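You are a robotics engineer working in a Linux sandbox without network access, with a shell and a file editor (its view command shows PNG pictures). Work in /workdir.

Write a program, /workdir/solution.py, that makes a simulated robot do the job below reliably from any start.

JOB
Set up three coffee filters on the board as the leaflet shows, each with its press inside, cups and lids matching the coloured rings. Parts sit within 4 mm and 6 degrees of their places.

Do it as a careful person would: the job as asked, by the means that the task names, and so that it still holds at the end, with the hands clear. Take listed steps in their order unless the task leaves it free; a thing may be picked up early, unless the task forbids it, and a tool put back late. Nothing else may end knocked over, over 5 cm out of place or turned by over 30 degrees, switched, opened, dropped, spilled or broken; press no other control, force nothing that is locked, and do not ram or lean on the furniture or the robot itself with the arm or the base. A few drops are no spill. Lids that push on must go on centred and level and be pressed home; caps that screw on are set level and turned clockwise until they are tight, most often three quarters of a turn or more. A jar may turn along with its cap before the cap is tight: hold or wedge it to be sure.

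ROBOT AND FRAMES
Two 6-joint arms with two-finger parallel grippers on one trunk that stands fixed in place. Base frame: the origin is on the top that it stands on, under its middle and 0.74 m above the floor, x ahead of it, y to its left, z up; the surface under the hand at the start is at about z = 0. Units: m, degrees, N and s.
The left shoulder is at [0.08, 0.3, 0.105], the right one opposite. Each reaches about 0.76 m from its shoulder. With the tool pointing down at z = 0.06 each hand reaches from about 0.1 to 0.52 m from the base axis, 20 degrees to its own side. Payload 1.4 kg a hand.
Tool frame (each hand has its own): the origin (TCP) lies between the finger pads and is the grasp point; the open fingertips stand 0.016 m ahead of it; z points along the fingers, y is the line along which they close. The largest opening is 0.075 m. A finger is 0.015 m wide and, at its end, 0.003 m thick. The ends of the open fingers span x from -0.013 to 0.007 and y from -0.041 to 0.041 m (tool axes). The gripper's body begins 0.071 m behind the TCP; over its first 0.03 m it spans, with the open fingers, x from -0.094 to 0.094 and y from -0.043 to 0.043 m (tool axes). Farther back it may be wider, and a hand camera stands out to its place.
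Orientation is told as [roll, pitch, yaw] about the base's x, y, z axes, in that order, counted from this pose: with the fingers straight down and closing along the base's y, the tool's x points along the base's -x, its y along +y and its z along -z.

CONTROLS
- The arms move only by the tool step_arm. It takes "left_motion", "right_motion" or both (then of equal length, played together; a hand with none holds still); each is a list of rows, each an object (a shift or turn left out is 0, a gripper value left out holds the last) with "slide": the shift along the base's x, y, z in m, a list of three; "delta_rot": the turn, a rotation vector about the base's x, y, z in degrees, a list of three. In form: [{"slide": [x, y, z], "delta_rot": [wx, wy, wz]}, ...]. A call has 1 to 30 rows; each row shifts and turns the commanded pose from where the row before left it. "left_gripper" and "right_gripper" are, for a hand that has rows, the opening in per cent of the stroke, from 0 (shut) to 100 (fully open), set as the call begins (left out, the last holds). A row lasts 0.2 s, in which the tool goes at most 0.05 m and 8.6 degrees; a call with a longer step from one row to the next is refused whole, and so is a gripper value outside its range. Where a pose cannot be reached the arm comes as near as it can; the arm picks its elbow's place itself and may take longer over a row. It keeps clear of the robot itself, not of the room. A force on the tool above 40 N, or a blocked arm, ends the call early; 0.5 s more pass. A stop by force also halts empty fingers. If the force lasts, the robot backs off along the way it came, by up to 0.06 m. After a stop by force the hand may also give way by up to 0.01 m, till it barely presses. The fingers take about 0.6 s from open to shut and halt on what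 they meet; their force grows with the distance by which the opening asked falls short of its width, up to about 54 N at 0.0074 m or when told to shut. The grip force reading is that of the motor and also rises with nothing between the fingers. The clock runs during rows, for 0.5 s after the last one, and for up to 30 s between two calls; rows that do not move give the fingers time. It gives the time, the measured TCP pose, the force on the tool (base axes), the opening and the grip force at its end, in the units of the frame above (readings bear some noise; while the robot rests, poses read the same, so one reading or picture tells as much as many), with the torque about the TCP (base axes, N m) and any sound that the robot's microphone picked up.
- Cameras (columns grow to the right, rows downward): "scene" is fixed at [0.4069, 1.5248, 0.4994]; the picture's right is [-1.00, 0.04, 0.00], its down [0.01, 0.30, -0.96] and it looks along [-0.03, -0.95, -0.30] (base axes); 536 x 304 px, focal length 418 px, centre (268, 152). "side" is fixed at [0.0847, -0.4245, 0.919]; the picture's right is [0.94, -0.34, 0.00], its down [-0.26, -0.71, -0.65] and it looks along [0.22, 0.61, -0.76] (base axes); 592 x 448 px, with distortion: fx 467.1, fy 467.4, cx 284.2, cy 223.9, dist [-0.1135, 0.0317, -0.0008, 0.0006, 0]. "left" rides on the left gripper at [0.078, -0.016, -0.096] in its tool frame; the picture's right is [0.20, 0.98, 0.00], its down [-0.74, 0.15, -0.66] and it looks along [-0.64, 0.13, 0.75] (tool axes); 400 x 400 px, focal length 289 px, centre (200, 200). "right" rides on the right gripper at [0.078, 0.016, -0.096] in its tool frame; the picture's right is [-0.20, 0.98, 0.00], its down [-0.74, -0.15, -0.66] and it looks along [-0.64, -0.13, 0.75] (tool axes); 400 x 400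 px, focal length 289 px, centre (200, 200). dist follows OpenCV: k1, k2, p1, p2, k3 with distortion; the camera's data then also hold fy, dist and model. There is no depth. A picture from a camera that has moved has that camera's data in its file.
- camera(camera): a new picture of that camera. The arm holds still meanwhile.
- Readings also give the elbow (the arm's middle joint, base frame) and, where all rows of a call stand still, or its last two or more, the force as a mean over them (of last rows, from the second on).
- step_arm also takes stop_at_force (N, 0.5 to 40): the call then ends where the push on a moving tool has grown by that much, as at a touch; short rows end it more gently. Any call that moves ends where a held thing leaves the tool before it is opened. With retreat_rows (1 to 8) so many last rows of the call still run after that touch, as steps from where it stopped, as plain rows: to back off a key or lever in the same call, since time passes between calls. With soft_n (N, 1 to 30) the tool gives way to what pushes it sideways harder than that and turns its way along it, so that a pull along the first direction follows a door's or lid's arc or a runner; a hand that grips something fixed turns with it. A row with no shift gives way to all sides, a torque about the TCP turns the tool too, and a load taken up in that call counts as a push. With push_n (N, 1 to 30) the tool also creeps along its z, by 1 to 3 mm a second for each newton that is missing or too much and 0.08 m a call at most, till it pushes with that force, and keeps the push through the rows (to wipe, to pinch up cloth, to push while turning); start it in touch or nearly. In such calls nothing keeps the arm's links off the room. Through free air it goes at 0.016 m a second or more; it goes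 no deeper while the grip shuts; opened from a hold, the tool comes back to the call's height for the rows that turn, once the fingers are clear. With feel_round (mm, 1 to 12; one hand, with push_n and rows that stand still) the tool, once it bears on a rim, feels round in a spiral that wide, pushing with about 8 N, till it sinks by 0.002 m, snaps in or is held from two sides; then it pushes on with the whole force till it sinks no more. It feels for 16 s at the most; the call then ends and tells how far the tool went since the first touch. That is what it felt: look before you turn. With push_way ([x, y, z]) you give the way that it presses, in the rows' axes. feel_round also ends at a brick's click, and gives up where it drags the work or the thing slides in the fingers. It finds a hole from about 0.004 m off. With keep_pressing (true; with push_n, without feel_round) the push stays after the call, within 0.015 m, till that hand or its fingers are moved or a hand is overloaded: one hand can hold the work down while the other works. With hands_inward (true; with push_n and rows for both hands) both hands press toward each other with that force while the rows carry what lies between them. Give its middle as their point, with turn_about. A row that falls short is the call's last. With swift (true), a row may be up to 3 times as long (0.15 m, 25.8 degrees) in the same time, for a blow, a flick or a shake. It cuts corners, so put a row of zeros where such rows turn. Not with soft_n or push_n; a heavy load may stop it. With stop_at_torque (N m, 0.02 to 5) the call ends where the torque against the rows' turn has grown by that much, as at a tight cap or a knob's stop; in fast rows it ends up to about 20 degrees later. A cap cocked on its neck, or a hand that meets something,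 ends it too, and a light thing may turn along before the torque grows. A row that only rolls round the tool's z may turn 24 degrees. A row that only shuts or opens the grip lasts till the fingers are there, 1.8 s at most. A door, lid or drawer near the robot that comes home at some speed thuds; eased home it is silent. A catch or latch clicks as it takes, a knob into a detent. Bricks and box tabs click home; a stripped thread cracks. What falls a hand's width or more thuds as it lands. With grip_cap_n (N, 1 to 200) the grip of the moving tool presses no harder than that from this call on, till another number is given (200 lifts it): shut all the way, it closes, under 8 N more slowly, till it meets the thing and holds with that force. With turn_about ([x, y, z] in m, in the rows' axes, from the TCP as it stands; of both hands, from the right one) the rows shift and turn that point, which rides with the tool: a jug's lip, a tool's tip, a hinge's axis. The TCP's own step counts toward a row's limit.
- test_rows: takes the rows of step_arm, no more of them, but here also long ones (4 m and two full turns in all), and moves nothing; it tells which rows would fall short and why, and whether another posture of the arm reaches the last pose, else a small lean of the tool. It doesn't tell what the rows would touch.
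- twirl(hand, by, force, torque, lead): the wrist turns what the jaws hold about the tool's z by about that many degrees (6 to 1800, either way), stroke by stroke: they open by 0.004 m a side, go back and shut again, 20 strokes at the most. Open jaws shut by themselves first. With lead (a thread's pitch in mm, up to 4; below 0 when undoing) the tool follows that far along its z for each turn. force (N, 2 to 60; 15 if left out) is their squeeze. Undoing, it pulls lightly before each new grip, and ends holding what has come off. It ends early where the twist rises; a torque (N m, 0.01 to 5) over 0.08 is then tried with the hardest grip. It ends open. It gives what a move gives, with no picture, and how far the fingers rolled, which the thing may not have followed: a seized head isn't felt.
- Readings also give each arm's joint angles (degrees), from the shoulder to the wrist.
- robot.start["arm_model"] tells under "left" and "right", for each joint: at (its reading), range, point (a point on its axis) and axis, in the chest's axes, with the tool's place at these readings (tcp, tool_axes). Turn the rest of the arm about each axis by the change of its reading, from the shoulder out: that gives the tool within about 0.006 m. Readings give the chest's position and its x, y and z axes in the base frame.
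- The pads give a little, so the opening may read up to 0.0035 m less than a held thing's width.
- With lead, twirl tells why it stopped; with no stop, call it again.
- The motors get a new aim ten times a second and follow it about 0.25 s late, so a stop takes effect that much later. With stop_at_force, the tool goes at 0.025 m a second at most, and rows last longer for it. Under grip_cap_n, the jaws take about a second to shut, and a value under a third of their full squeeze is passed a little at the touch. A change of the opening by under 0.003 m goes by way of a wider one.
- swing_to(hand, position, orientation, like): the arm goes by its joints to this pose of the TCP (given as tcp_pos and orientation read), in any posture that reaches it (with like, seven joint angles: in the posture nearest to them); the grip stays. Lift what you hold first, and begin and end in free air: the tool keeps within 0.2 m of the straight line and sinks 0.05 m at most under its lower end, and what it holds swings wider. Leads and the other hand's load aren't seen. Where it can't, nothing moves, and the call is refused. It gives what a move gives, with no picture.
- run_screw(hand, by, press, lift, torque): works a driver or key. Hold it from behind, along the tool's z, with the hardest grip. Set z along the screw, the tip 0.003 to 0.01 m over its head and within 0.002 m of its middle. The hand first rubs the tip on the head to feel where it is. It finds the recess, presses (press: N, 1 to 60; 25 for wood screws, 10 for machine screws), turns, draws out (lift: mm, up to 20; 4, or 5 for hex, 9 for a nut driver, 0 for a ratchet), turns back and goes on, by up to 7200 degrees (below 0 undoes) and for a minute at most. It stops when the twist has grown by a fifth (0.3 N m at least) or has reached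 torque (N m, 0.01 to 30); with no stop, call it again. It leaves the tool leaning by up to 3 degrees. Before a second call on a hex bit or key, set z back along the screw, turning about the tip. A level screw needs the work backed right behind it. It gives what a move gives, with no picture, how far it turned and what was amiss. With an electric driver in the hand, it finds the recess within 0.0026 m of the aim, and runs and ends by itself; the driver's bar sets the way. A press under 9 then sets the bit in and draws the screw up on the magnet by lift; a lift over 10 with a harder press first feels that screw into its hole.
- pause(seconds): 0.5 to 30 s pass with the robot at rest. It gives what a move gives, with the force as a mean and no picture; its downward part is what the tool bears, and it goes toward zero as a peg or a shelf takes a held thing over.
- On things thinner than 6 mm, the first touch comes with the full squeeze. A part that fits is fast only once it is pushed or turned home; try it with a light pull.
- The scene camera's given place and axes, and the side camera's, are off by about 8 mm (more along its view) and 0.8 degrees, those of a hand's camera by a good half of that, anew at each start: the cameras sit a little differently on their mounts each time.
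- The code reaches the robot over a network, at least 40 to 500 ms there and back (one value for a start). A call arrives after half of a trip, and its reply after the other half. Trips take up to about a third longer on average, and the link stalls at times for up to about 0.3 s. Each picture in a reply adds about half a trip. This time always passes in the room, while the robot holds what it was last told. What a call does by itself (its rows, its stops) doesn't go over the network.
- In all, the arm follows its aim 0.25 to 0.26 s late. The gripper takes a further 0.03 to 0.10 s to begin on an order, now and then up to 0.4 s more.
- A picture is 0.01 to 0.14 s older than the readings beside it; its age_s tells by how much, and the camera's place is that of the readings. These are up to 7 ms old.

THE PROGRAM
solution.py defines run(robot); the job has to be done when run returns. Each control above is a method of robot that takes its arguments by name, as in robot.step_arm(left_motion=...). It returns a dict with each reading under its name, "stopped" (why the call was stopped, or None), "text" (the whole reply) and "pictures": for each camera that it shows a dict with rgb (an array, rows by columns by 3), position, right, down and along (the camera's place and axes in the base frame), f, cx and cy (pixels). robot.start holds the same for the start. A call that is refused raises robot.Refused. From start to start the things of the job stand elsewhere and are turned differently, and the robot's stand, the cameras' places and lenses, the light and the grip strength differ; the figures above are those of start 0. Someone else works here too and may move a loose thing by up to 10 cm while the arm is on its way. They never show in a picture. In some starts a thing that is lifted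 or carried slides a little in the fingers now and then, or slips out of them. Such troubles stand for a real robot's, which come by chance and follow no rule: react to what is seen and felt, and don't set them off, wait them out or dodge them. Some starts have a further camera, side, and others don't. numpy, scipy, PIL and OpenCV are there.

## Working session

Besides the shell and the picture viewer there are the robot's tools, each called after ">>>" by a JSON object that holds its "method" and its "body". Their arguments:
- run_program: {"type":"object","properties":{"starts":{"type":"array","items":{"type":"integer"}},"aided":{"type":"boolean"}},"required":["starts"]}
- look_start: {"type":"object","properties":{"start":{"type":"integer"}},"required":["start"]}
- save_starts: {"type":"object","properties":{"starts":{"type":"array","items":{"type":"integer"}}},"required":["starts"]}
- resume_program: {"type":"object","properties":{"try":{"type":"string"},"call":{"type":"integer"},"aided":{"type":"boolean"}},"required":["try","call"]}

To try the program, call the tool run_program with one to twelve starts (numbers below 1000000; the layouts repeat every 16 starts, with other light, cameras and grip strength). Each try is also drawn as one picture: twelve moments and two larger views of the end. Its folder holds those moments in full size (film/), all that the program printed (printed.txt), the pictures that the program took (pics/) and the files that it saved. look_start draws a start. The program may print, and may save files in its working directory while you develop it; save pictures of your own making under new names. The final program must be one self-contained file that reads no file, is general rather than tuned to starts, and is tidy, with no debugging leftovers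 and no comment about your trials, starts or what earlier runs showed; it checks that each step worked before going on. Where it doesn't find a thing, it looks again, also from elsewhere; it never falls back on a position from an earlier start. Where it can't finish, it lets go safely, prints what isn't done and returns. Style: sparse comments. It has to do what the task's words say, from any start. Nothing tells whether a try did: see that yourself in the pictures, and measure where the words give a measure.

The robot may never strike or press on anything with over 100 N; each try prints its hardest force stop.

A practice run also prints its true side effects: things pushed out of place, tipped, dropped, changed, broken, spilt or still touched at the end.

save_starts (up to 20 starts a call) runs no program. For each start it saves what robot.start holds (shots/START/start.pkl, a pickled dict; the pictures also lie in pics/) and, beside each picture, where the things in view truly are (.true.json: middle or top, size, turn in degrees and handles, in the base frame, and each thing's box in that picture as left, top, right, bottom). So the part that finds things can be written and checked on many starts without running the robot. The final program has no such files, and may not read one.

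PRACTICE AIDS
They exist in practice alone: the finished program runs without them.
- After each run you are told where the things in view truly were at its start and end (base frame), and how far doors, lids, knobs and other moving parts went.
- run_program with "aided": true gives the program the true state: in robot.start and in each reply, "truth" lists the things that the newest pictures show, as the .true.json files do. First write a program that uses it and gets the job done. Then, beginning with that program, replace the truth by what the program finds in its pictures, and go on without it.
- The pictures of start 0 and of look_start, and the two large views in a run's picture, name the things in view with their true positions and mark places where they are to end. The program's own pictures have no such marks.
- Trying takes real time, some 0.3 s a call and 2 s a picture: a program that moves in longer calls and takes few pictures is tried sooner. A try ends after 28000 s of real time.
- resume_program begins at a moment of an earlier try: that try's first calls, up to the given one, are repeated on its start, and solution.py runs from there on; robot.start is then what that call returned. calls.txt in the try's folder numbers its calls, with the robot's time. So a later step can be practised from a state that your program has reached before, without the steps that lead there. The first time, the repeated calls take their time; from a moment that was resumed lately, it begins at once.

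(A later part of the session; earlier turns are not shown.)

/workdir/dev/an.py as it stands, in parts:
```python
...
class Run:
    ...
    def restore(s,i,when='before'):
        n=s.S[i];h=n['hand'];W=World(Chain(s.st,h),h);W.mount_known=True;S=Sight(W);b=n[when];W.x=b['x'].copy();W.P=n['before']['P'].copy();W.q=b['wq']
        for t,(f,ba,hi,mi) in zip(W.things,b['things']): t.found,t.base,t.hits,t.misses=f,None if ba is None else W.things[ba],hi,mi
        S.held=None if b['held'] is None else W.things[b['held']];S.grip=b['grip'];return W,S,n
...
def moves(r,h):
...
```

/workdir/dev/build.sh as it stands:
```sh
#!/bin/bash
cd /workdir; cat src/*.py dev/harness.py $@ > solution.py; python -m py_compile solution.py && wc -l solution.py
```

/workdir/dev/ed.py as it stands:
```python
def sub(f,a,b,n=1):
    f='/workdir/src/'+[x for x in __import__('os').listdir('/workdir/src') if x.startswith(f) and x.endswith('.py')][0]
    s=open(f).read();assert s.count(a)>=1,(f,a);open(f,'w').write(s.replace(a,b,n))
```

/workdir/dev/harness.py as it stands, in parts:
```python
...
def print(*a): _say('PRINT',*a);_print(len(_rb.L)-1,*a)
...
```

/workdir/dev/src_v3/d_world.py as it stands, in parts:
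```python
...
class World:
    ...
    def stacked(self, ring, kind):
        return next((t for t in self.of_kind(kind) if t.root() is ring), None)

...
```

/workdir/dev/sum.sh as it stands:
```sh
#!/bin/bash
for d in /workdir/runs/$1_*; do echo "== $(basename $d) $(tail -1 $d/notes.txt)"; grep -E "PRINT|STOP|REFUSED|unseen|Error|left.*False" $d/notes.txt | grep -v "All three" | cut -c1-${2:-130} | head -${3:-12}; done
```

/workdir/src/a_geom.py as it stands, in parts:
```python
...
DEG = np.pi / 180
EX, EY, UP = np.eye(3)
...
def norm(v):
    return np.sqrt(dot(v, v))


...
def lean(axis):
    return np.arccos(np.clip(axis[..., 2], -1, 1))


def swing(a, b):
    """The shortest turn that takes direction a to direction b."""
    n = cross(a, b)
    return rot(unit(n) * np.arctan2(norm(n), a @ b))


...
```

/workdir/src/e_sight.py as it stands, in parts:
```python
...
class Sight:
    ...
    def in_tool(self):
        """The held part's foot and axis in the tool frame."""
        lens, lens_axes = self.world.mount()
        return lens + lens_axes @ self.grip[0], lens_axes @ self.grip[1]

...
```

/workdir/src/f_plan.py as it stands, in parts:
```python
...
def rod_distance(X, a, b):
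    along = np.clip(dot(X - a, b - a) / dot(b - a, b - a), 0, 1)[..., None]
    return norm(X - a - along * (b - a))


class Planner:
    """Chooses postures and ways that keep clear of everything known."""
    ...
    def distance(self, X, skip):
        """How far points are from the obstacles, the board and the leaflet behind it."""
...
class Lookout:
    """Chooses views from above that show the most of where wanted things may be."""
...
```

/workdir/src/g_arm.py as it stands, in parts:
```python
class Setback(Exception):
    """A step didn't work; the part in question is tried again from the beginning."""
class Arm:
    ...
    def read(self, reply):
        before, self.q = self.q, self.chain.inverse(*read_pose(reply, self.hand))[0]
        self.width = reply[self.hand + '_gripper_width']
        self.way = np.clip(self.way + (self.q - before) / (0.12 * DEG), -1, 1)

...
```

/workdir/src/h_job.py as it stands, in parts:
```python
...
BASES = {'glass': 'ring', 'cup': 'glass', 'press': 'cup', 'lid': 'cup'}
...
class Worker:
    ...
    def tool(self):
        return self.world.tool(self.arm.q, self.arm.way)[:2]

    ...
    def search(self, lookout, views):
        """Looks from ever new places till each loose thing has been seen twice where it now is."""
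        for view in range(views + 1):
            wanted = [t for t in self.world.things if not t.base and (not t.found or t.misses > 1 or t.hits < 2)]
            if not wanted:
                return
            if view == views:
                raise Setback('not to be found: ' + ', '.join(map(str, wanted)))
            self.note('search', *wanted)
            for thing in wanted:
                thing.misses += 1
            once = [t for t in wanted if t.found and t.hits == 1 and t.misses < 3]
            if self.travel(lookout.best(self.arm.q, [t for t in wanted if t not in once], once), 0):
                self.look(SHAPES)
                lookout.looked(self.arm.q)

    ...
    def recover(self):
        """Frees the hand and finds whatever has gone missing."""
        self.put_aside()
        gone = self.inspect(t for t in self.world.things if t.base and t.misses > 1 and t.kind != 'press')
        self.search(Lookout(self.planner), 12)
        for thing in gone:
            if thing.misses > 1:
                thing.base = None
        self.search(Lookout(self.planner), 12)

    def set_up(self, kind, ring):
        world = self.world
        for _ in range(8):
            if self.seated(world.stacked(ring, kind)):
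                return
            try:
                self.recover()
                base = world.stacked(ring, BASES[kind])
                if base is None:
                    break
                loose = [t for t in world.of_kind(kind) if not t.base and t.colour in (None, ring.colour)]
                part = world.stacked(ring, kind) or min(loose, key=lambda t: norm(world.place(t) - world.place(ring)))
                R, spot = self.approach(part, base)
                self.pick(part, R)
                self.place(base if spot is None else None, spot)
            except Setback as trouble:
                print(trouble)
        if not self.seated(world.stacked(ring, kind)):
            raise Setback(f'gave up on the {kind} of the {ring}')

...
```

```bash
cd /workdir && cat > /tmp/e.py <<'E'
exec(open('/workdir/dev/ed.py').read())
sub('h','''        """Looks from ever new places till each loose thing has been seen twice where it now is."""''','''        """Looks from ever new places till each loose thing has been seen twice; gives those still wanted."""''')
sub('h',"""            if not wanted:
                return
            if view == views:
                raise Setback('not to be found: ' + ', '.join(map(str, wanted)))
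""","""            if not wanted or view == views:
                return wanted
""")
sub('h',"""        self.search(Lookout(self.planner), 12)
        for thing in gone:
            if thing.misses > 1:
                thing.base = None
        self.search(Lookout(self.planner), 12)
""","""        self.search(Lookout(self.planner), 12)
        for thing in gone:
            if thing.misses > 1:
                thing.base = None
        return self.search(Lookout(self.planner), 12)
""")
sub('h',"""            try:
                self.recover()
                base = world.stacked(ring, BASES[kind])
                if base is None:
                    break
""","""            try:
                missing = self.recover()
                base = world.stacked(ring, BASES[kind])
                if missing:
                    print('not to be found: ' + ', '.join(map(str, missing)))
                if base is None or missing:
                    break
""")
E
python /tmp/e.py; dev/build.sh; cat dev/par.sh; timeout 300 dev/par.sh "[0]" "[5]" 0 | tail -8
```

```text
1664 solution.py
#!/bin/bash
cd /workdir; export OMP_NUM_THREADS=1 OPENBLAS_NUM_THREADS=1
python dev/mock.py "$1" $3 > /tmp/m1.txt 2>&1 & python dev/mock.py "$2" $3 > /tmp/m2.txt 2>&1; wait; cat /tmp/m1.txt /tmp/m2.txt | grep -v "All three" | uniq -c | cut -c1-160
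      1 0 calls 279 t 413 cpu 61 refusals 0
      1 5 calls 301 t 440 cpu 65 refusals 0
```

>>> {"method": "run_program", "body": {"starts": [45,47,48,49,50,51,52,53,54,55,56,57], "aided": true}}

```text
start 45: the program ran to its end; ended at 707 s after 354 calls; force stops 0; side effects: none; picture: runs/018_start45/film.png
truly, at the start (base frame, m): milk glass middle [0.063, -0.155, 0.038], turned -31.0 degrees; red filter cup middle [0.509, -0.531, 0.029], turned -47.0 degrees; filter press middle [0.244, -0.251, 0.014], turned -53.0 degrees; red filter lid middle [0.369, -0.346, 0.014], turned -45.0 degrees; milk glass middle [0.551, -0.334, 0.038], turned -45.0 degrees; gold filter cup middle [0.117, 0.091, 0.029], turned -23.0 degrees; filter press middle [0.312, -0.298, 0.014], turned -50.0 degrees; gold filter lid middle [0.43, -0.441, 0.014], turned -40.0 degrees; milk glass middle [0.192, 0.004, 0.038], turned -46.0 degrees; green filter cup middle [0.648, -0.397, 0.029], turned -56.0 degrees; filter press middle [0.181, -0.172, 0.014], turned -43.0 degrees; green filter lid middle [0.111, -0.094, 0.014], turned -43.0 degrees; coffee board middle [0.357, -0.18, 0.016], turned -45.0 degrees; leaflet middle [0.608, 0.019, 0.133], turned -45.0 degrees
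truly, at the end (base frame, m): milk glass middle [0.431, -0.254, 0.057], turned -87.0 degrees; red filter cup middle [0.283, -0.106, 0.117], turned 24.0 degrees; filter press middle [0.431, -0.255, 0.124], turned -38.0 degrees; red filter lid middle [0.283, -0.106, 0.154], turned -33.0 degrees; milk glass middle [0.357, -0.181, 0.057], turned -8.0 degrees; gold filter cup middle [0.357, -0.181, 0.117], turned -87.0 degrees; filter press middle [0.357, -0.18, 0.124], turned -27.0 degrees; gold filter lid middle [0.358, -0.18, 0.154], turned 5.0 degrees; milk glass middle [0.283, -0.105, 0.057], turned -71.0 degrees; green filter cup middle [0.432, -0.254, 0.117], turned -54.0 degrees; filter press middle [0.283, -0.105, 0.124], turned -26.0 degrees; green filter lid middle [0.432, -0.254, 0.154], turned -110.0 degrees; coffee board middle [0.357, -0.18, 0.016], turned -45.0 degrees; lamp oil bottle middle [0.004, 0.781, 0.103], turned -23.0 degrees
354 All three filters are set up.

start 47: the program ran to its end; ended at 789 s after 363 calls; force stops 0; side effects: none; picture: runs/018_start47/film.png
truly, at the start (base frame, m): milk glass middle [0.497, 0.513, 0.038], turned -145.0 degrees; red filter cup middle [0.016, 0.174, 0.029], turned -139.0 degrees; filter press middle [0.316, 0.346, 0.014], turned -146.0 degrees; red filter lid middle [0.215, 0.19, 0.014], turned -131.0 degrees; milk glass middle [0.269, -0.005, 0.038], turned -158.0 degrees; gold filter cup middle [0.637, 0.32, 0.029], turned -108.0 degrees; filter press middle [0.249, 0.305, 0.014], turned -134.0 degrees; gold filter lid middle [0.141, 0.09, 0.014], turned -146.0 degrees; milk glass middle [0.536, 0.371, 0.038], turned -147.0 degrees; green filter cup middle [0.212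, -0.126, 0.029], turned -132.0 degrees; filter press middle [0.378, 0.396, 0.014], turned -122.0 degrees; green filter lid middle [0.449, 0.442, 0.014], turned -142.0 degrees; coffee board middle [0.385, 0.209, 0.016], turned -135.0 degrees; condensed milk tin middle [0.364, -0.421, 0.043], turned -117.0 degrees; roast coffee tin middle [0.293, -0.491, 0.043], turned -113.0 degrees; leaflet middle [0.637, -0.002, 0.133], turned -148.0 degrees
truly, at the end (base frame, m): milk glass middle [0.311, 0.134, 0.057], turned 155.0 degrees; red filter cup middle [0.461, 0.282, 0.117], turned -58.0 degrees; filter press middle [0.387, 0.209, 0.124], turned -171.0 degrees; red filter lid middle [0.46, 0.282, 0.154], turned -119.0 degrees; milk glass middle [0.385, 0.209, 0.057], turned -118.0 degrees; gold filter cup middle [0.386, 0.209, 0.117], turned -101.0 degrees; filter press middle [0.311, 0.133, 0.124], turned 171.0 degrees; gold filter lid middle [0.387, 0.209, 0.154], turned -92.0 degrees; milk glass middle [0.46, 0.283, 0.057], turned -159.0 degrees; green filter cup middle [0.311, 0.133, 0.117], turned -125.0 degrees; filter press middle [0.46, 0.282, 0.124], turned -141.0 degrees; green filter lid middle [0.312, 0.133, 0.154], turned 165.0 degrees; roast coffee tin middle [0.293, -0.491, 0.043], turned -113.0 degrees; condensed milk tin middle [0.364, -0.421, 0.043], turned -117.0 degrees; coffee board middle [0.385, 0.209, 0.016], turned -135.0 degrees; peppercorn tin middle [0.032, -0.753, 0.043], turned -157.0 degrees
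26 the glass is not where it was
125 no posture to set the red cup down
125 no posture to set the red cup down
363 All three filters are set up.

start 48: the program ran to its end; ended at 713 s after 361 calls; force stops 0; side effects: none; picture: runs/018_start48/film.png
truly, at the start (base frame, m): milk glass middle [0.412, 0.58, 0.038], turned -125.0 degrees; red filter cup middle [0.223, 0.058, 0.029], turned -134.0 degrees; filter press middle [0.299, 0.34, 0.014], turned -118.0 degrees; red filter lid middle [0.219, 0.21, 0.014], turned -133.0 degrees; milk glass middle [0.262, -0.047, 0.038], turned -143.0 degrees; gold filter cup middle [0.638, 0.337, 0.029], turned -161.0 degrees; filter press middle [0.264, 0.269, 0.014], turned -139.0 degrees; gold filter lid middle [0.163, 0.125, 0.014], turned -125.0 degrees; milk glass middle [0.531, 0.382, 0.038], turned -145.0 degrees; green filter cup middle [0.127, -0.067, 0.029], turned -144.0 degrees; filter press middle [0.342, 0.411, 0.014], turned -119.0 degrees; green filter lid middle [0.465, 0.471, 0.014], turned -138.0 degrees; coffee board middle [0.385, 0.209, 0.016], turned -135.0 degrees; condensed milk tin middle [0.364, -0.421, 0.043], turned -117.0 degrees; roast coffee tin middle [0.293, -0.491, 0.043], turned -113.0 degrees; leaflet middle [0.676, 0.03, 0.133], turned -139.0 degrees
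truly, at the end (base frame, m): milk glass middle [0.312, 0.134, 0.057], turned 163.0 degrees; red filter cup middle [0.461, 0.283, 0.117], turned -76.0 degrees; filter press middle [0.46, 0.283, 0.124], turned -129.0 degrees; red filter lid middle [0.461, 0.283, 0.154], turned -131.0 degrees; milk glass middle [0.385, 0.209, 0.057], turned -114.0 degrees; gold filter cup middle [0.386, 0.209, 0.117], turned -162.0 degrees; filter press middle [0.386, 0.209, 0.124], turned -156.0 degrees; gold filter lid middle [0.386, 0.208, 0.154], turned -93.0 degrees; milk glass middle [0.46, 0.283, 0.057], turned -158.0 degrees; green filter cup middle [0.312, 0.133, 0.117], turned -98.0 degrees; filter press middle [0.312, 0.134, 0.124], turned -174.0 degrees; green filter lid middle [0.312, 0.133, 0.154], turned 165.0 degrees; roast coffee tin middle [0.293, -0.491, 0.043], turned -113.0 degrees; condensed milk tin middle [0.364, -0.421, 0.043], turned -117.0 degrees; coffee board middle [0.385, 0.209, 0.016], turned -135.0 degrees; peppercorn tin middle [0.032, -0.753, 0.043], turned -157.0 degrees
361 All three filters are set up.

start 49: the program ran to its end; ended at 645 s after 364 calls; force stops 0; side effects: none; picture: runs/018_start49/film.png
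truly, at the start (base frame, m): milk glass middle [0.394, 0.479, 0.038], turned -167.0 degrees; red filter cup middle [0.054, 0.132, 0.029], turned -148.0 degrees; filter press middle [0.319, 0.268, 0.014], turned -140.0 degrees; red filter lid middle [0.206, 0.144, 0.014], turned -161.0 degrees; milk glass middle [0.278, -0.069, 0.038], turned -146.0 degrees; gold filter cup middle [0.637, 0.399, 0.029], turned -157.0 degrees; filter press middle [0.268, 0.205, 0.014], turned -150.0 degrees; gold filter lid middle [0.18, 0.004, 0.014], turned -135.0 degrees; milk glass middle [0.58, 0.281, 0.038], turned -164.0 degrees; green filter cup middle [0.177, -0.133, 0.029], turned -146.0 degrees; filter press middle [0.376, 0.324, 0.014], turned -132.0 degrees; green filter lid middle [0.499, 0.394, 0.014], turned -138.0 degrees; condensed milk tin middle [0.364, -0.491, 0.043], turned -117.0 degrees; roast coffee tin middle [0.293, -0.562, 0.043], turned -113.0 degrees; leaflet middle [0.658, -0.048, 0.133], turned -123.0 degrees; coffee board middle [0.385, 0.138, 0.016], turned -135.0 degrees
truly, at the end (base frame, m): milk glass middle [0.31, 0.064, 0.057], turned 120.0 degrees; red filter cup middle [0.46, 0.212, 0.117], turned -97.0 degrees; filter press middle [0.312, 0.064, 0.124], turned -177.0 degrees; red filter lid middle [0.46, 0.212, 0.154], turned -136.0 degrees; milk glass middle [0.385, 0.138, 0.057], turned -108.0 degrees; gold filter cup middle [0.385, 0.137, 0.117], turned 166.0 degrees; filter press middle [0.385, 0.137, 0.124], turned -151.0 degrees; gold filter lid middle [0.385, 0.137, 0.154], turned -93.0 degrees; milk glass middle [0.459, 0.212, 0.057], turned -175.0 degrees; green filter cup middle [0.311, 0.063, 0.117], turned -114.0 degrees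; filter press middle [0.459, 0.213, 0.124], turned -148.0 degrees; green filter lid middle [0.311, 0.063, 0.154], turned 167.0 degrees; roast coffee tin middle [0.293, -0.562, 0.043], turned -113.0 degrees; condensed milk tin middle [0.364, -0.491, 0.043], turned -117.0 degrees; coffee board middle [0.385, 0.138, 0.016], turned -135.0 degrees
364 All three filters are set up.

start 50: the program ran to its end; ended at 652 s after 356 calls; force stops 0; side effects: none; picture: runs/018_start50/film.png
truly, at the start (base frame, m): milk glass middle [0.345, 0.504, 0.038], turned -164.0 degrees; red filter cup middle [0.073, 0.067, 0.029], turned -137.0 degrees; filter press middle [0.305, 0.351, 0.014], turned -143.0 degrees; red filter lid middle [0.181, 0.229, 0.014], turned -121.0 degrees; milk glass middle [0.256, 0.006, 0.038], turned -138.0 degrees; gold filter cup middle [0.542, 0.495, 0.029], turned -117.0 degrees; filter press middle [0.288, 0.27, 0.014], turned -137.0 degrees; gold filter lid middle [0.106, 0.175, 0.014], turned -140.0 degrees; milk glass middle [0.556, 0.359, 0.038], turned -142.0 degrees; green filter cup middle [0.143, -0.065, 0.029], turned -139.0 degrees; filter press middle [0.382, 0.378, 0.014], turned -121.0 degrees; green filter lid middle [0.441, 0.435, 0.014], turned -142.0 degrees; coffee board middle [0.385, 0.209, 0.016], turned -135.0 degrees; condensed milk tin middle [0.364, -0.421, 0.043], turned -117.0 degrees; roast coffee tin middle [0.293, -0.491, 0.043], turned -113.0 degrees; leaflet middle [0.566, -0.049, 0.133], turned -136.0 degrees
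truly, at the end (base frame, m): milk glass middle [0.311, 0.135, 0.057], turned 126.0 degrees; red filter cup middle [0.46, 0.282, 0.117], turned -11.0 degrees; filter press middle [0.31, 0.135, 0.124], turned 170.0 degrees; red filter lid middle [0.461, 0.283, 0.154], turned -128.0 degrees; milk glass middle [0.386, 0.208, 0.057], turned -97.0 degrees; gold filter cup middle [0.386, 0.207, 0.117], turned -156.0 degrees; filter press middle [0.386, 0.207, 0.124], turned -146.0 degrees; gold filter lid middle [0.387, 0.208, 0.154], turned -104.0 degrees; milk glass middle [0.459, 0.282, 0.057], turned -151.0 degrees; green filter cup middle [0.31, 0.135, 0.117], turned -94.0 degrees; filter press middle [0.461, 0.283, 0.124], turned -142.0 degrees; green filter lid middle [0.31, 0.135, 0.154], turned 165.0 degrees; roast coffee tin middle [0.293, -0.491, 0.043], turned -113.0 degrees; condensed milk tin middle [0.364, -0.421, 0.043], turned -117.0 degrees; coffee board middle [0.385, 0.209, 0.016], turned -135.0 degrees; peppercorn tin middle [0.032, -0.753, 0.043], turned -157.0 degrees
356 All three filters are set up.

start 51: the program ran to its end; ended at 738 s after 343 calls; force stops 0; side effects: none; picture: runs/018_start51/film.png
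truly, at the start (base frame, m): milk glass middle [0.481, 0.548, 0.038], turned -163.0 degrees; red filter cup middle [0.046, 0.097, 0.029], turned -129.0 degrees; filter press middle [0.329, 0.314, 0.014], turned -143.0 degrees; red filter lid middle [0.184, 0.234, 0.014], turned -158.0 degrees; milk glass middle [0.298, -0.024, 0.038], turned -132.0 degrees; gold filter cup middle [0.604, 0.509, 0.029], turned -119.0 degrees; filter press middle [0.286, 0.249, 0.014], turned -139.0 degrees; gold filter lid middle [0.142, 0.136, 0.014], turned -141.0 degrees; milk glass middle [0.556, 0.354, 0.038], turned -123.0 degrees; green filter cup middle [0.146, -0.052, 0.029], turned -141.0 degrees; filter press middle [0.29, 0.397, 0.014], turned -114.0 degrees; green filter lid middle [0.451, 0.45, 0.014], turned -142.0 degrees; coffee board middle [0.385, 0.209, 0.016], turned -135.0 degrees; condensed milk tin middle [0.364, -0.421, 0.043], turned -117.0 degrees; roast coffee tin middle [0.293, -0.491, 0.043], turned -113.0 degrees; leaflet middle [0.633, -0.011, 0.133], turned -137.0 degrees
truly, at the end (base frame, m): milk glass middle [0.311, 0.134, 0.057], turned 133.0 degrees; red filter cup middle [0.46, 0.283, 0.117], turned -13.0 degrees; filter press middle [0.46, 0.283, 0.124], turned -158.0 degrees; red filter lid middle [0.46, 0.282, 0.154], turned -169.0 degrees; milk glass middle [0.385, 0.209, 0.057], turned -102.0 degrees; gold filter cup middle [0.386, 0.209, 0.117], turned -156.0 degrees; filter press middle [0.386, 0.208, 0.124], turned -152.0 degrees; gold filter lid middle [0.386, 0.209, 0.154], turned -114.0 degrees; milk glass middle [0.46, 0.282, 0.057], turned -103.0 degrees; green filter cup middle [0.311, 0.134, 0.117], turned -99.0 degrees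; filter press middle [0.312, 0.135, 0.124], turned -169.0 degrees; green filter lid middle [0.312, 0.134, 0.154], turned 164.0 degrees; roast coffee tin middle [0.293, -0.491, 0.043], turned -113.0 degrees; condensed milk tin middle [0.364, -0.421, 0.043], turned -117.0 degrees; coffee board middle [0.385, 0.209, 0.016], turned -135.0 degrees; peppercorn tin middle [0.032, -0.753, 0.043], turned -157.0 degrees
27 the glass is not where it was
343 All three filters are set up.

start 52: the program ran to its end; ended at 690 s after 392 calls; force stops 0; side effects: none; picture: runs/018_start52/film.png
truly, at the start (base frame, m): milk glass middle [0.478, 0.529, 0.038], turned -141.0 degrees; red filter cup middle [0.052, 0.148, 0.029], turned -116.0 degrees; filter press middle [0.319, 0.335, 0.014], turned -138.0 degrees; red filter lid middle [0.206, 0.22, 0.014], turned -114.0 degrees; milk glass middle [0.226, 0.018, 0.038], turned -129.0 degrees; gold filter cup middle [0.713, 0.384, 0.029], turned -169.0 degrees; filter press middle [0.295, 0.261, 0.014], turned -130.0 degrees; gold filter lid middle [0.113, 0.111, 0.014], turned -125.0 degrees; milk glass middle [0.572, 0.232, 0.038], turned -115.0 degrees; green filter cup middle [0.295, -0.057, 0.029], turned -131.0 degrees; filter press middle [0.395, 0.372, 0.014], turned -125.0 degrees; green filter lid middle [0.345, 0.447, 0.014], turned -121.0 degrees; coffee board middle [0.385, 0.209, 0.016], turned -135.0 degrees; condensed milk tin middle [0.364, -0.421, 0.043], turned -117.0 degrees; roast coffee tin middle [0.293, -0.491, 0.043], turned -113.0 degrees; leaflet middle [0.663, -0.006, 0.133], turned -137.0 degrees
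truly, at the end (base frame, m): milk glass middle [0.311, 0.134, 0.057], turned 159.0 degrees; red filter cup middle [0.461, 0.283, 0.117], turned 11.0 degrees; filter press middle [0.312, 0.133, 0.124], turned -178.0 degrees; red filter lid middle [0.461, 0.283, 0.154], turned -114.0 degrees; milk glass middle [0.385, 0.209, 0.057], turned -86.0 degrees; gold filter cup middle [0.386, 0.209, 0.117], turned 174.0 degrees; filter press middle [0.386, 0.209, 0.124], turned -136.0 degrees; gold filter lid middle [0.386, 0.209, 0.154], turned -83.0 degrees; milk glass middle [0.46, 0.284, 0.057], turned -76.0 degrees; green filter cup middle [0.312, 0.134, 0.117], turned -117.0 degrees; filter press middle [0.461, 0.282, 0.124], turned -103.0 degrees; green filter lid middle [0.312, 0.133, 0.154], turned -180.0 degrees; roast coffee tin middle [0.293, -0.491, 0.043], turned -113.0 degrees; condensed milk tin middle [0.364, -0.421, 0.043], turned -117.0 degrees; coffee board middle [0.385, 0.209, 0.016], turned -135.0 degrees; leaflet middle [0.663, -0.006, 0.133], turned -137.0 degrees
392 All three filters are set up.

start 53: the program ran to its end; ended at 728 s after 401 calls; force stops 0; side effects: none; picture: runs/018_start53/film.png
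truly, at the start (base frame, m): milk glass middle [0.088, -0.127, 0.038], turned -41.0 degrees; red filter cup middle [0.555, -0.509, 0.029], turned -13.0 degrees; filter press middle [0.286, -0.265, 0.014], turned -38.0 degrees; red filter lid middle [0.36, -0.375, 0.014], turned -27.0 degrees; milk glass middle [0.603, -0.322, 0.038], turned -66.0 degrees; gold filter cup middle [0.135, 0.044, 0.029], turned -37.0 degrees; filter press middle [0.386, -0.287, 0.014], turned -41.0 degrees; gold filter lid middle [0.474, -0.416, 0.014], turned -50.0 degrees; milk glass middle [0.292, -0.004, 0.038], turned -29.0 degrees; green filter cup middle [0.699, -0.427, 0.029], turned -34.0 degrees; filter press middle [0.224, -0.219, 0.014], turned -24.0 degrees; green filter lid middle [0.198, -0.048, 0.014], turned -48.0 degrees; leaflet middle [0.571, 0.152, 0.133], turned -58.0 degrees; coffee board middle [0.428, -0.18, 0.016], turned -45.0 degrees
truly, at the end (base frame, m): milk glass middle [0.503, -0.254, 0.057], turned -91.0 degrees; red filter cup middle [0.354, -0.106, 0.117], turned 44.0 degrees; filter press middle [0.505, -0.253, 0.124], turned -40.0 degrees; red filter lid middle [0.355, -0.106, 0.154], turned 19.0 degrees; milk glass middle [0.428, -0.181, 0.057], turned -26.0 degrees; gold filter cup middle [0.428, -0.18, 0.117], turned -96.0 degrees; filter press middle [0.428, -0.179, 0.124], turned -11.0 degrees; gold filter lid middle [0.427, -0.179, 0.154], turned -17.0 degrees; milk glass middle [0.354, -0.107, 0.057], turned -48.0 degrees; green filter cup middle [0.504, -0.254, 0.117], turned -17.0 degrees; filter press middle [0.354, -0.106, 0.124], turned 3.0 degrees; green filter lid middle [0.505, -0.254, 0.154], turned -103.0 degrees; coffee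 board middle [0.428, -0.18, 0.016], turned -45.0 degrees; lamp oil bottle middle [0.074, 0.781, 0.103], turned -23.0 degrees; leaflet middle [0.571, 0.152, 0.133], turned -58.0 degrees
34 the glass is not where it was
401 All three filters are set up.

start 54: the program ran to its end; ended at 806 s after 367 calls; force stops 0; side effects: none; picture: runs/018_start54/film.png
truly, at the start (base frame, m): milk glass middle [0.112, -0.048, 0.038], turned -47.0 degrees; red filter cup middle [0.611, -0.51, 0.029], turned -38.0 degrees; filter press middle [0.322, -0.225, 0.014], turned -48.0 degrees; red filter lid middle [0.431, -0.361, 0.014], turned -39.0 degrees; milk glass middle [0.63, -0.3, 0.038], turned -41.0 degrees; gold filter cup middle [0.144, 0.061, 0.029], turned -26.0 degrees; filter press middle [0.362, -0.284, 0.014], turned -59.0 degrees; gold filter lid middle [0.316, -0.425, 0.014], turned -71.0 degrees; milk glass middle [0.238, -0.024, 0.038], turned -43.0 degrees; green filter cup middle [0.702, -0.442, 0.029], turned -20.0 degrees; filter press middle [0.256, -0.268, 0.014], turned -52.0 degrees; green filter lid middle [0.168, -0.207, 0.014], turned -14.0 degrees; coffee board middle [0.428, -0.18, 0.016], turned -45.0 degrees; leaflet middle [0.59, 0.04, 0.133], turned -27.0 degrees
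truly, at the end (base frame, m): milk glass middle [0.502, -0.255, 0.057], turned -172.0 degrees; red filter cup middle [0.354, -0.105, 0.117], turned 18.0 degrees; filter press middle [0.355, -0.105, 0.124], turned -16.0 degrees; red filter lid middle [0.354, -0.104, 0.154], turned 10.0 degrees; milk glass middle [0.428, -0.18, 0.057], turned -7.0 degrees; gold filter cup middle [0.429, -0.18, 0.117], turned -86.0 degrees; filter press middle [0.428, -0.18, 0.124], turned -29.0 degrees; gold filter lid middle [0.428, -0.18, 0.154], turned -26.0 degrees; milk glass middle [0.353, -0.105, 0.057], turned -67.0 degrees; green filter cup middle [0.502, -0.254, 0.117], turned 3.0 degrees; filter press middle [0.501, -0.254, 0.124], turned -37.0 degrees; green filter lid middle [0.503, -0.254, 0.154], turned -17.0 degrees; coffee board middle [0.428, -0.18, 0.016], turned -45.0 degrees; lamp oil bottle middle [0.074, 0.781, 0.103], turned -23.0 degrees
367 All three filters are set up.

start 55: the program ran to its end; ended at 638 s after 379 calls; force stops 0; side effects: none; picture: runs/018_start55/film.png
truly, at the start (base frame, m): milk glass middle [0.489, 0.541, 0.038], turned -111.0 degrees; red filter cup middle [0.097, 0.062, 0.029], turned -127.0 degrees; filter press middle [0.295, 0.34, 0.014], turned -132.0 degrees; red filter lid middle [0.182, 0.234, 0.014], turned -132.0 degrees; milk glass middle [0.212, 0.045, 0.038], turned -124.0 degrees; gold filter cup middle [0.671, 0.448, 0.029], turned -100.0 degrees; filter press middle [0.243, 0.284, 0.014], turned -121.0 degrees; gold filter lid middle [0.137, 0.15, 0.014], turned -137.0 degrees; milk glass middle [0.576, 0.358, 0.038], turned -111.0 degrees; green filter cup middle [0.184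, -0.097, 0.029], turned -166.0 degrees; filter press middle [0.337, 0.423, 0.014], turned -159.0 degrees; green filter lid middle [0.406, 0.495, 0.014], turned -146.0 degrees; condensed milk tin middle [0.364, -0.421, 0.043], turned -117.0 degrees; roast coffee tin middle [0.293, -0.491, 0.043], turned -113.0 degrees; leaflet middle [0.641, 0.005, 0.133], turned -137.0 degrees
truly, at the end (base frame, m): milk glass middle [0.311, 0.134, 0.057], turned -174.0 degrees; red filter cup middle [0.46, 0.282, 0.117], turned -6.0 degrees; filter press middle [0.46, 0.282, 0.124], turned -144.0 degrees; red filter lid middle [0.46, 0.282, 0.154], turned -141.0 degrees; milk glass middle [0.385, 0.209, 0.057], turned -82.0 degrees; gold filter cup middle [0.385, 0.209, 0.117], turned -130.0 degrees; filter press middle [0.385, 0.209, 0.124], turned -152.0 degrees; gold filter lid middle [0.386, 0.209, 0.154], turned -120.0 degrees; milk glass middle [0.46, 0.282, 0.057], turned -119.0 degrees; green filter cup middle [0.311, 0.134, 0.117], turned -131.0 degrees; filter press middle [0.31, 0.134, 0.124], turned 144.0 degrees; green filter lid middle [0.31, 0.133, 0.154], turned 151.0 degrees; roast coffee tin middle [0.293, -0.491, 0.043], turned -113.0 degrees; condensed milk tin middle [0.364, -0.421, 0.043], turned -117.0 degrees; coffee board middle [0.385, 0.209, 0.016], turned -135.0 degrees; peppercorn tin middle [0.032, -0.753, 0.043], turned -157.0 degrees
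122 the red cup is not where it was
379 All three filters are set up.

start 56: the program ran to its end; ended at 606 s after 354 calls; force stops 0; side effects: none; picture: runs/018_start56/film.png
truly, at the start (base frame, m): milk glass middle [0.474, 0.548, 0.038], turned -143.0 degrees; red filter cup middle [0.03, 0.148, 0.029], turned -117.0 degrees; filter press middle [0.349, 0.325, 0.014], turned -129.0 degrees; red filter lid middle [0.192, 0.23, 0.014], turned -132.0 degrees; milk glass middle [0.246, 0.043, 0.038], turned -142.0 degrees; gold filter cup middle [0.704, 0.417, 0.029], turned -121.0 degrees; filter press middle [0.262, 0.303, 0.014], turned -159.0 degrees; gold filter lid middle [0.183, 0.095, 0.014], turned -131.0 degrees; milk glass middle [0.524, 0.382, 0.038], turned -140.0 degrees; green filter cup middle [0.177, -0.052, 0.029], turned -116.0 degrees; filter press middle [0.383, 0.399, 0.014], turned -138.0 degrees; green filter lid middle [0.463, 0.447, 0.014], turned -137.0 degrees; coffee board middle [0.385, 0.209, 0.016], turned -135.0 degrees; condensed milk tin middle [0.364, -0.421, 0.043], turned -117.0 degrees; leaflet middle [0.584, 0.044, 0.133], turned -128.0 degrees
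truly, at the end (base frame, m): milk glass middle [0.31, 0.134, 0.057], turned 153.0 degrees; red filter cup middle [0.46, 0.283, 0.117], turned -43.0 degrees; filter press middle [0.46, 0.283, 0.124], turned -136.0 degrees; red filter lid middle [0.461, 0.283, 0.154], turned -141.0 degrees; milk glass middle [0.386, 0.208, 0.057], turned -79.0 degrees; gold filter cup middle [0.387, 0.208, 0.117], turned -144.0 degrees; filter press middle [0.386, 0.209, 0.124], turned 169.0 degrees; gold filter lid middle [0.388, 0.208, 0.154], turned -87.0 degrees; milk glass middle [0.46, 0.282, 0.057], turned -152.0 degrees; green filter cup middle [0.31, 0.134, 0.117], turned -77.0 degrees; filter press middle [0.31, 0.135, 0.124], turned 171.0 degrees; green filter lid middle [0.311, 0.133, 0.154], turned 169.0 degrees; roast coffee tin middle [0.293, -0.491, 0.043], turned -113.0 degrees; condensed milk tin middle [0.364, -0.421, 0.043], turned -117.0 degrees; coffee board middle [0.385, 0.209, 0.016], turned -135.0 degrees; leaflet middle [0.584, 0.044, 0.133], turned -128.0 degrees
354 All three filters are set up.

start 57: the program ran to its end; ended at 769 s after 384 calls; force stops 0; side effects: none; picture: runs/018_start57/film.png
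truly, at the start (base frame, m): milk glass middle [0.104, -0.165, 0.038], turned -58.0 degrees; red filter cup middle [0.52, -0.53, 0.029], turned -34.0 degrees; filter press middle [0.318, -0.252, 0.014], turned -48.0 degrees; red filter lid middle [0.297, -0.351, 0.014], turned -22.0 degrees; milk glass middle [0.618, -0.324, 0.038], turned -55.0 degrees; gold filter cup middle [0.156, 0.051, 0.029], turned -42.0 degrees; filter press middle [0.38, -0.299, 0.014], turned -51.0 degrees; gold filter lid middle [0.422, -0.469, 0.014], turned -72.0 degrees; milk glass middle [0.281, 0.009, 0.038], turned -30.0 degrees; green filter cup middle [0.698, -0.424, 0.029], turned -62.0 degrees; filter press middle [0.259, -0.196, 0.014], turned -58.0 degrees; green filter lid middle [0.183, -0.094, 0.014], turned -79.0 degrees; leaflet middle [0.572, 0.14, 0.133], turned -30.0 degrees
truly, at the end (base frame, m): milk glass middle [0.501, -0.255, 0.057], turned -92.0 degrees; red filter cup middle [0.353, -0.106, 0.117], turned 25.0 degrees; filter press middle [0.502, -0.253, 0.124], turned -52.0 degrees; red filter lid middle [0.354, -0.105, 0.154], turned 21.0 degrees; milk glass middle [0.427, -0.18, 0.057], turned -20.0 degrees; gold filter cup middle [0.427, -0.18, 0.117], turned -98.0 degrees; filter press middle [0.427, -0.179, 0.124], turned -34.0 degrees; gold filter lid middle [0.427, -0.179, 0.154], turned -35.0 degrees; milk glass middle [0.353, -0.106, 0.057], turned -51.0 degrees; green filter cup middle [0.502, -0.254, 0.117], turned -45.0 degrees; filter press middle [0.354, -0.106, 0.124], turned -53.0 degrees; green filter lid middle [0.502, -0.254, 0.154], turned -131.0 degrees; coffee board middle [0.428, -0.18, 0.016], turned -45.0 degrees; lamp oil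 bottle middle [0.074, 0.781, 0.103], turned -23.0 degrees
384 All three filters are set up.
```

```bash
cd /workdir; dev/sum.sh 018 110 5; cat > dev/g1.py <<'E'
exec(open('/workdir/dev/an.py').read())
import os
for name in sorted(os.listdir('runs')):
    if not name.startswith(tuple(sys.argv[1:])) or not glob.glob(f'runs/{name}/log.*'): continue
    r=Run(name);o=[];first=None;prev=None
    for i in sorted(r.S):
        a=r.S[i]['after']
        if a['held'] is None: prev=None;continue
        g=a['grip']
        if prev is not None:
            d,ang=norm(g[0]-prev[0])*1000,np.arccos(np.clip(g[1]@prev[1],-1,1))/DEG
            if d>3 or ang>5: o.append('%d:%s %.0fmm %.0fdeg'%(i,'RRRgggcccppplll'[a['held']],d,ang))
        prev=g
    print(name,o)
E
timeout 500 python dev/g1.py 015 017 018
```

```text
== 018_start45 354 t706 END wall 1078 cpu 120
== 018_start47 363 t788 END wall 1179 cpu 128
26 t74 PRINT the glass is not where it was
125 t290 PRINT no posture to set the red cup down
125 t290 PRINT no posture to set the red cup down
== 018_start48 361 t712 END wall 1090 cpu 120
== 018_start49 364 t644 END wall 1076 cpu 124
== 018_start50 356 t651 END wall 1112 cpu 145
== 018_start51 343 t737 END wall 1125 cpu 130
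27 t82 PRINT the glass is not where it was
== 018_start52 392 t690 END wall 1163 cpu 143
261 t465 left press [0.4, -0.8, -0.0] False 0.0
== 018_start53 401 t728 END wall 1179 cpu 144
34 t93 PRINT the glass is not where it was
285 t532 left press [0.0, 0.7, 0.0] False 0.0
316 t585 left press [1.5, 1.1, -0.0] False 0.0
== 018_start54 367 t805 END wall 1261 cpu 157
282 t639 left press [-1.9, 0.0, 0.0] False 0.0
== 018_start55 379 t638 END wall 1062 cpu 136
122 t215 PRINT the red cup is not where it was
== 018_start56 354 t606 END wall 1061 cpu 130
== 018_start57 384 t768 END wall 1180 cpu 130
300 t610 left press [-0.4, 0.8, -0.0] False 0.0
309 t625 inspect unseen press
015_start18 []
015_start20 []
015_start22 ['156:c 7mm 4deg', '179:c 4mm 2deg']
015_start26 []
015_start28 ['129:c 6mm 10deg', '172:c 4mm 1deg']
015_start31 ['121:c 18mm 15deg', '125:c 6mm 12deg']
017_start32 []
017_start33 []
017_start35 []
017_start36 []
017_start37 []
017_start38 []
017_start39 []
017_start42 []
017_start43 ['249:p 4mm 1deg']
017_start44 ['125:c 5mm 8deg']
017_start45 []
017_start46 ['114:c 10mm 17deg']
018_start45 []
018_start47 ['125:c 16mm 27deg']
018_start48 []
018_start49 []
018_start50 []
018_start51 ['49:g 7mm 1deg', '222:p 3mm 1deg']
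018_start52 ['245:p 4mm 1deg']
018_start53 []
018_start54 []
018_start55 []
018_start56 []
018_start57 []
```

```bash
cd /workdir && cat > dev/g2.py <<'E'
exec(open('/workdir/dev/an.py').read())
for a in sys.argv[1:]:
    name,i=a.split(':');i=int(i);r=Run(name);h=r.S[i]['hand'];M={m[0]:m for m in moves(r,h)}
    W,S,n=r.restore(i);P=Planner(W,S);f0,u0=S.in_tool();f1,u1=r.restore(i,'after')[1].in_tool()
    print(a,'foot',f0*1000,'->',f1*1000,'rel tilt %.0f -> %.0f'%(np.arctan2(u0[0],-u0[2])/DEG,np.arctan2(u1[0],-u1[2])/DEG))
    j=max(k for k in M if k<i);C=M[j][1]*DEG
    p,R,J,_=W.tool(C);aa=np.arange(16)*np.pi/8
    ring=f0+0.039*np.c_[np.cos(aa),np.sin(aa),0*aa]@swing(UP,u0).T
    for k in range(0,len(C),2):
        X=p[k]+ring@R[k].T;d=[(P.distance(X,[t for t in W.things if t is not x]).min(),str(x)) for x in W.things if x is not S.held and x.kind!='ring']
        base=P.distance(X,W.things).min();d=min(d)
        print('   ',k,(p[k]+R[k]@f0)*1000,'lean%.0f'%(lean(R[k]@u0)/DEG),'fixed %.0f'%(base*1000),'%.0f %s'%(d[0]*1000,d[1]) if d[0]<base else '','own %.0f %.0f'%(1000*rod_distance(X,P.foot,P.foot+0.09*UP).min(),1000*rod_distance(X,J[k,1],J[k,2]).min()),C[k]/DEG)
E
timeout 300 python dev/g2.py 018_start47:125 017_start46:114 017_start44:125
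```

```text
018_start47:125 foot [ 8.6  0.1 41.1] -> [-5.8  0.4 47.3] rel tilt -14 -> 13
    0 [300.2 161.5 157. ] lean2 fixed 125 62 glass own 248 218 [ 30.4   2.4  84.2  81.6  87.1 -10.9]
    2 [323.5 182.5 160.1] lean1 fixed 128 65 glass own 260 226 [24.4  5.  80.7 82.3 87.6 -8.4]
    4 [344.8 206.9 162.6] lean1 fixed 131 68 glass own 271 233 [18.5  7.5 77.3 83.  88.2 -5.9]
    6 [363.8 234.4 164.6] lean1 fixed 133 70 glass own 282 240 [12.5 10.1 73.9 83.7 88.8 -3.5]
    8 [380.  264.8 166. ] lean1 fixed 134 72 glass own 293 245 [ 6.6 12.6 70.4 84.4 89.3 -1. ]
    10 [393.1 297.9 166.9] lean1 fixed 135 73 glass own 304 250 [ 0.6 15.2 67.  85.  89.9  1.5]
    12 [431.7 290.2 144.2] lean1 fixed 113 50 glass own 337 279 [ 1.7 21.4 64.1 80.4 89.9  1.7]
    14 [457.7 284.2 121.7] lean1 fixed 90 29 glass own 360 297 [ 2.5 26.7 61.8 77.4 90.   1.8]
    16 [462.7 282.9 117. ] lean1 fixed 85 23 glass own 365 301 [ 2.6 27.7 61.3 76.8 90.   1.8]
017_start46:114 foot [ 8.7 -0.  41.2] -> [-1.3 -0.  43.4] rel tilt -15 -> 2
    0 [ 79.9 158.9  30. ] lean1 fixed 83 62 gold lid own 103 112 [ 80.9 -35.1 139.6  61.4  94.   25.2]
    2 [ 75.3 147.2  43. ] lean0 fixed 71 59 gold lid own 115 113 [ 82.4 -31.2 134.9  62.8  92.8  22.5]
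    4 [ 87.3 124.3  68.6] lean0 fixed 57  own 139 125 [ 79.3 -25.2 126.1  65.3  91.8  18.6]
    6 [118.1 107.8  88. ] lean0 fixed 67 64 gold lid own 162 144 [ 71.5 -19.5 118.3  67.4  91.1  15.8]
    8 [152.7  96.6 104.3] lean1 fixed 86 78 gold lid own 186 167 [ 63.9 -14.  110.8  69.3  90.5  13.1]
    10 [190.   91.4 117.8] lean1 fixed 87 61 glass own 210 190 [ 56.6  -8.7 103.6  71.2  89.9  10.5]
    12 [228.6  92.3 128.6] lean1 fixed 97 39 glass own 232 212 [49.6 -3.6 96.6 73.  89.3  8. ]
    14 [267.2  99.5 137. ] lean1 fixed 106 43 glass own 254 231 [42.9  1.4 89.9 74.7 88.7  5.6]
    16 [304.7 112.5 143.2] lean1 fixed 112 49 glass own 275 246 [36.4  6.1 83.5 76.4 88.1  3.3]
    18 [340.2 131.  147.3] lean1 fixed 116 53 glass own 294 258 [30.1 10.7 77.3 78.  87.6  1.1]
    20 [373.  154.3 149.7] lean1 fixed 118 56 glass own 312 267 [24.  15.1 71.3 79.5 87.1 -1.1]
    22 [402.3 182.  150.4] lean0 fixed 119 56 glass own 329 274 [18.2 19.3 65.5 81.  86.6 -3.2]
    24 [427.9 213.2 149.8] lean0 fixed 118 56 glass own 345 278 [12.5 23.5 59.9 82.5 86.1 -5.2]
    26 [450.9 222.2 127.3] lean0 fixed 96 33 glass own 362 295 [10.8 27.2 59.8 78.8 87.3 -2.4]
    28 [460.8 217.  110.5] lean0 fixed 79 18 glass own 371 307 [11.3 28.9 61.2 75.7 88.1  0.4]
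017_start44:125 foot [11.8  0.1 39.1] -> [ 7.5 -0.  40.6] rel tilt -20 -> -12
    0 [485.3 244.8 122.6] lean1 fixed 91 29 glass own 391 321 [ 7.4 28.1 60.1 69.7 88.4 -0.8]
    2 [492.7 251.6 115.9] lean1 fixed 84 22 glass own 397 326 [ 6.6 29.4 59.8 68.7 89.5  2.3]
```

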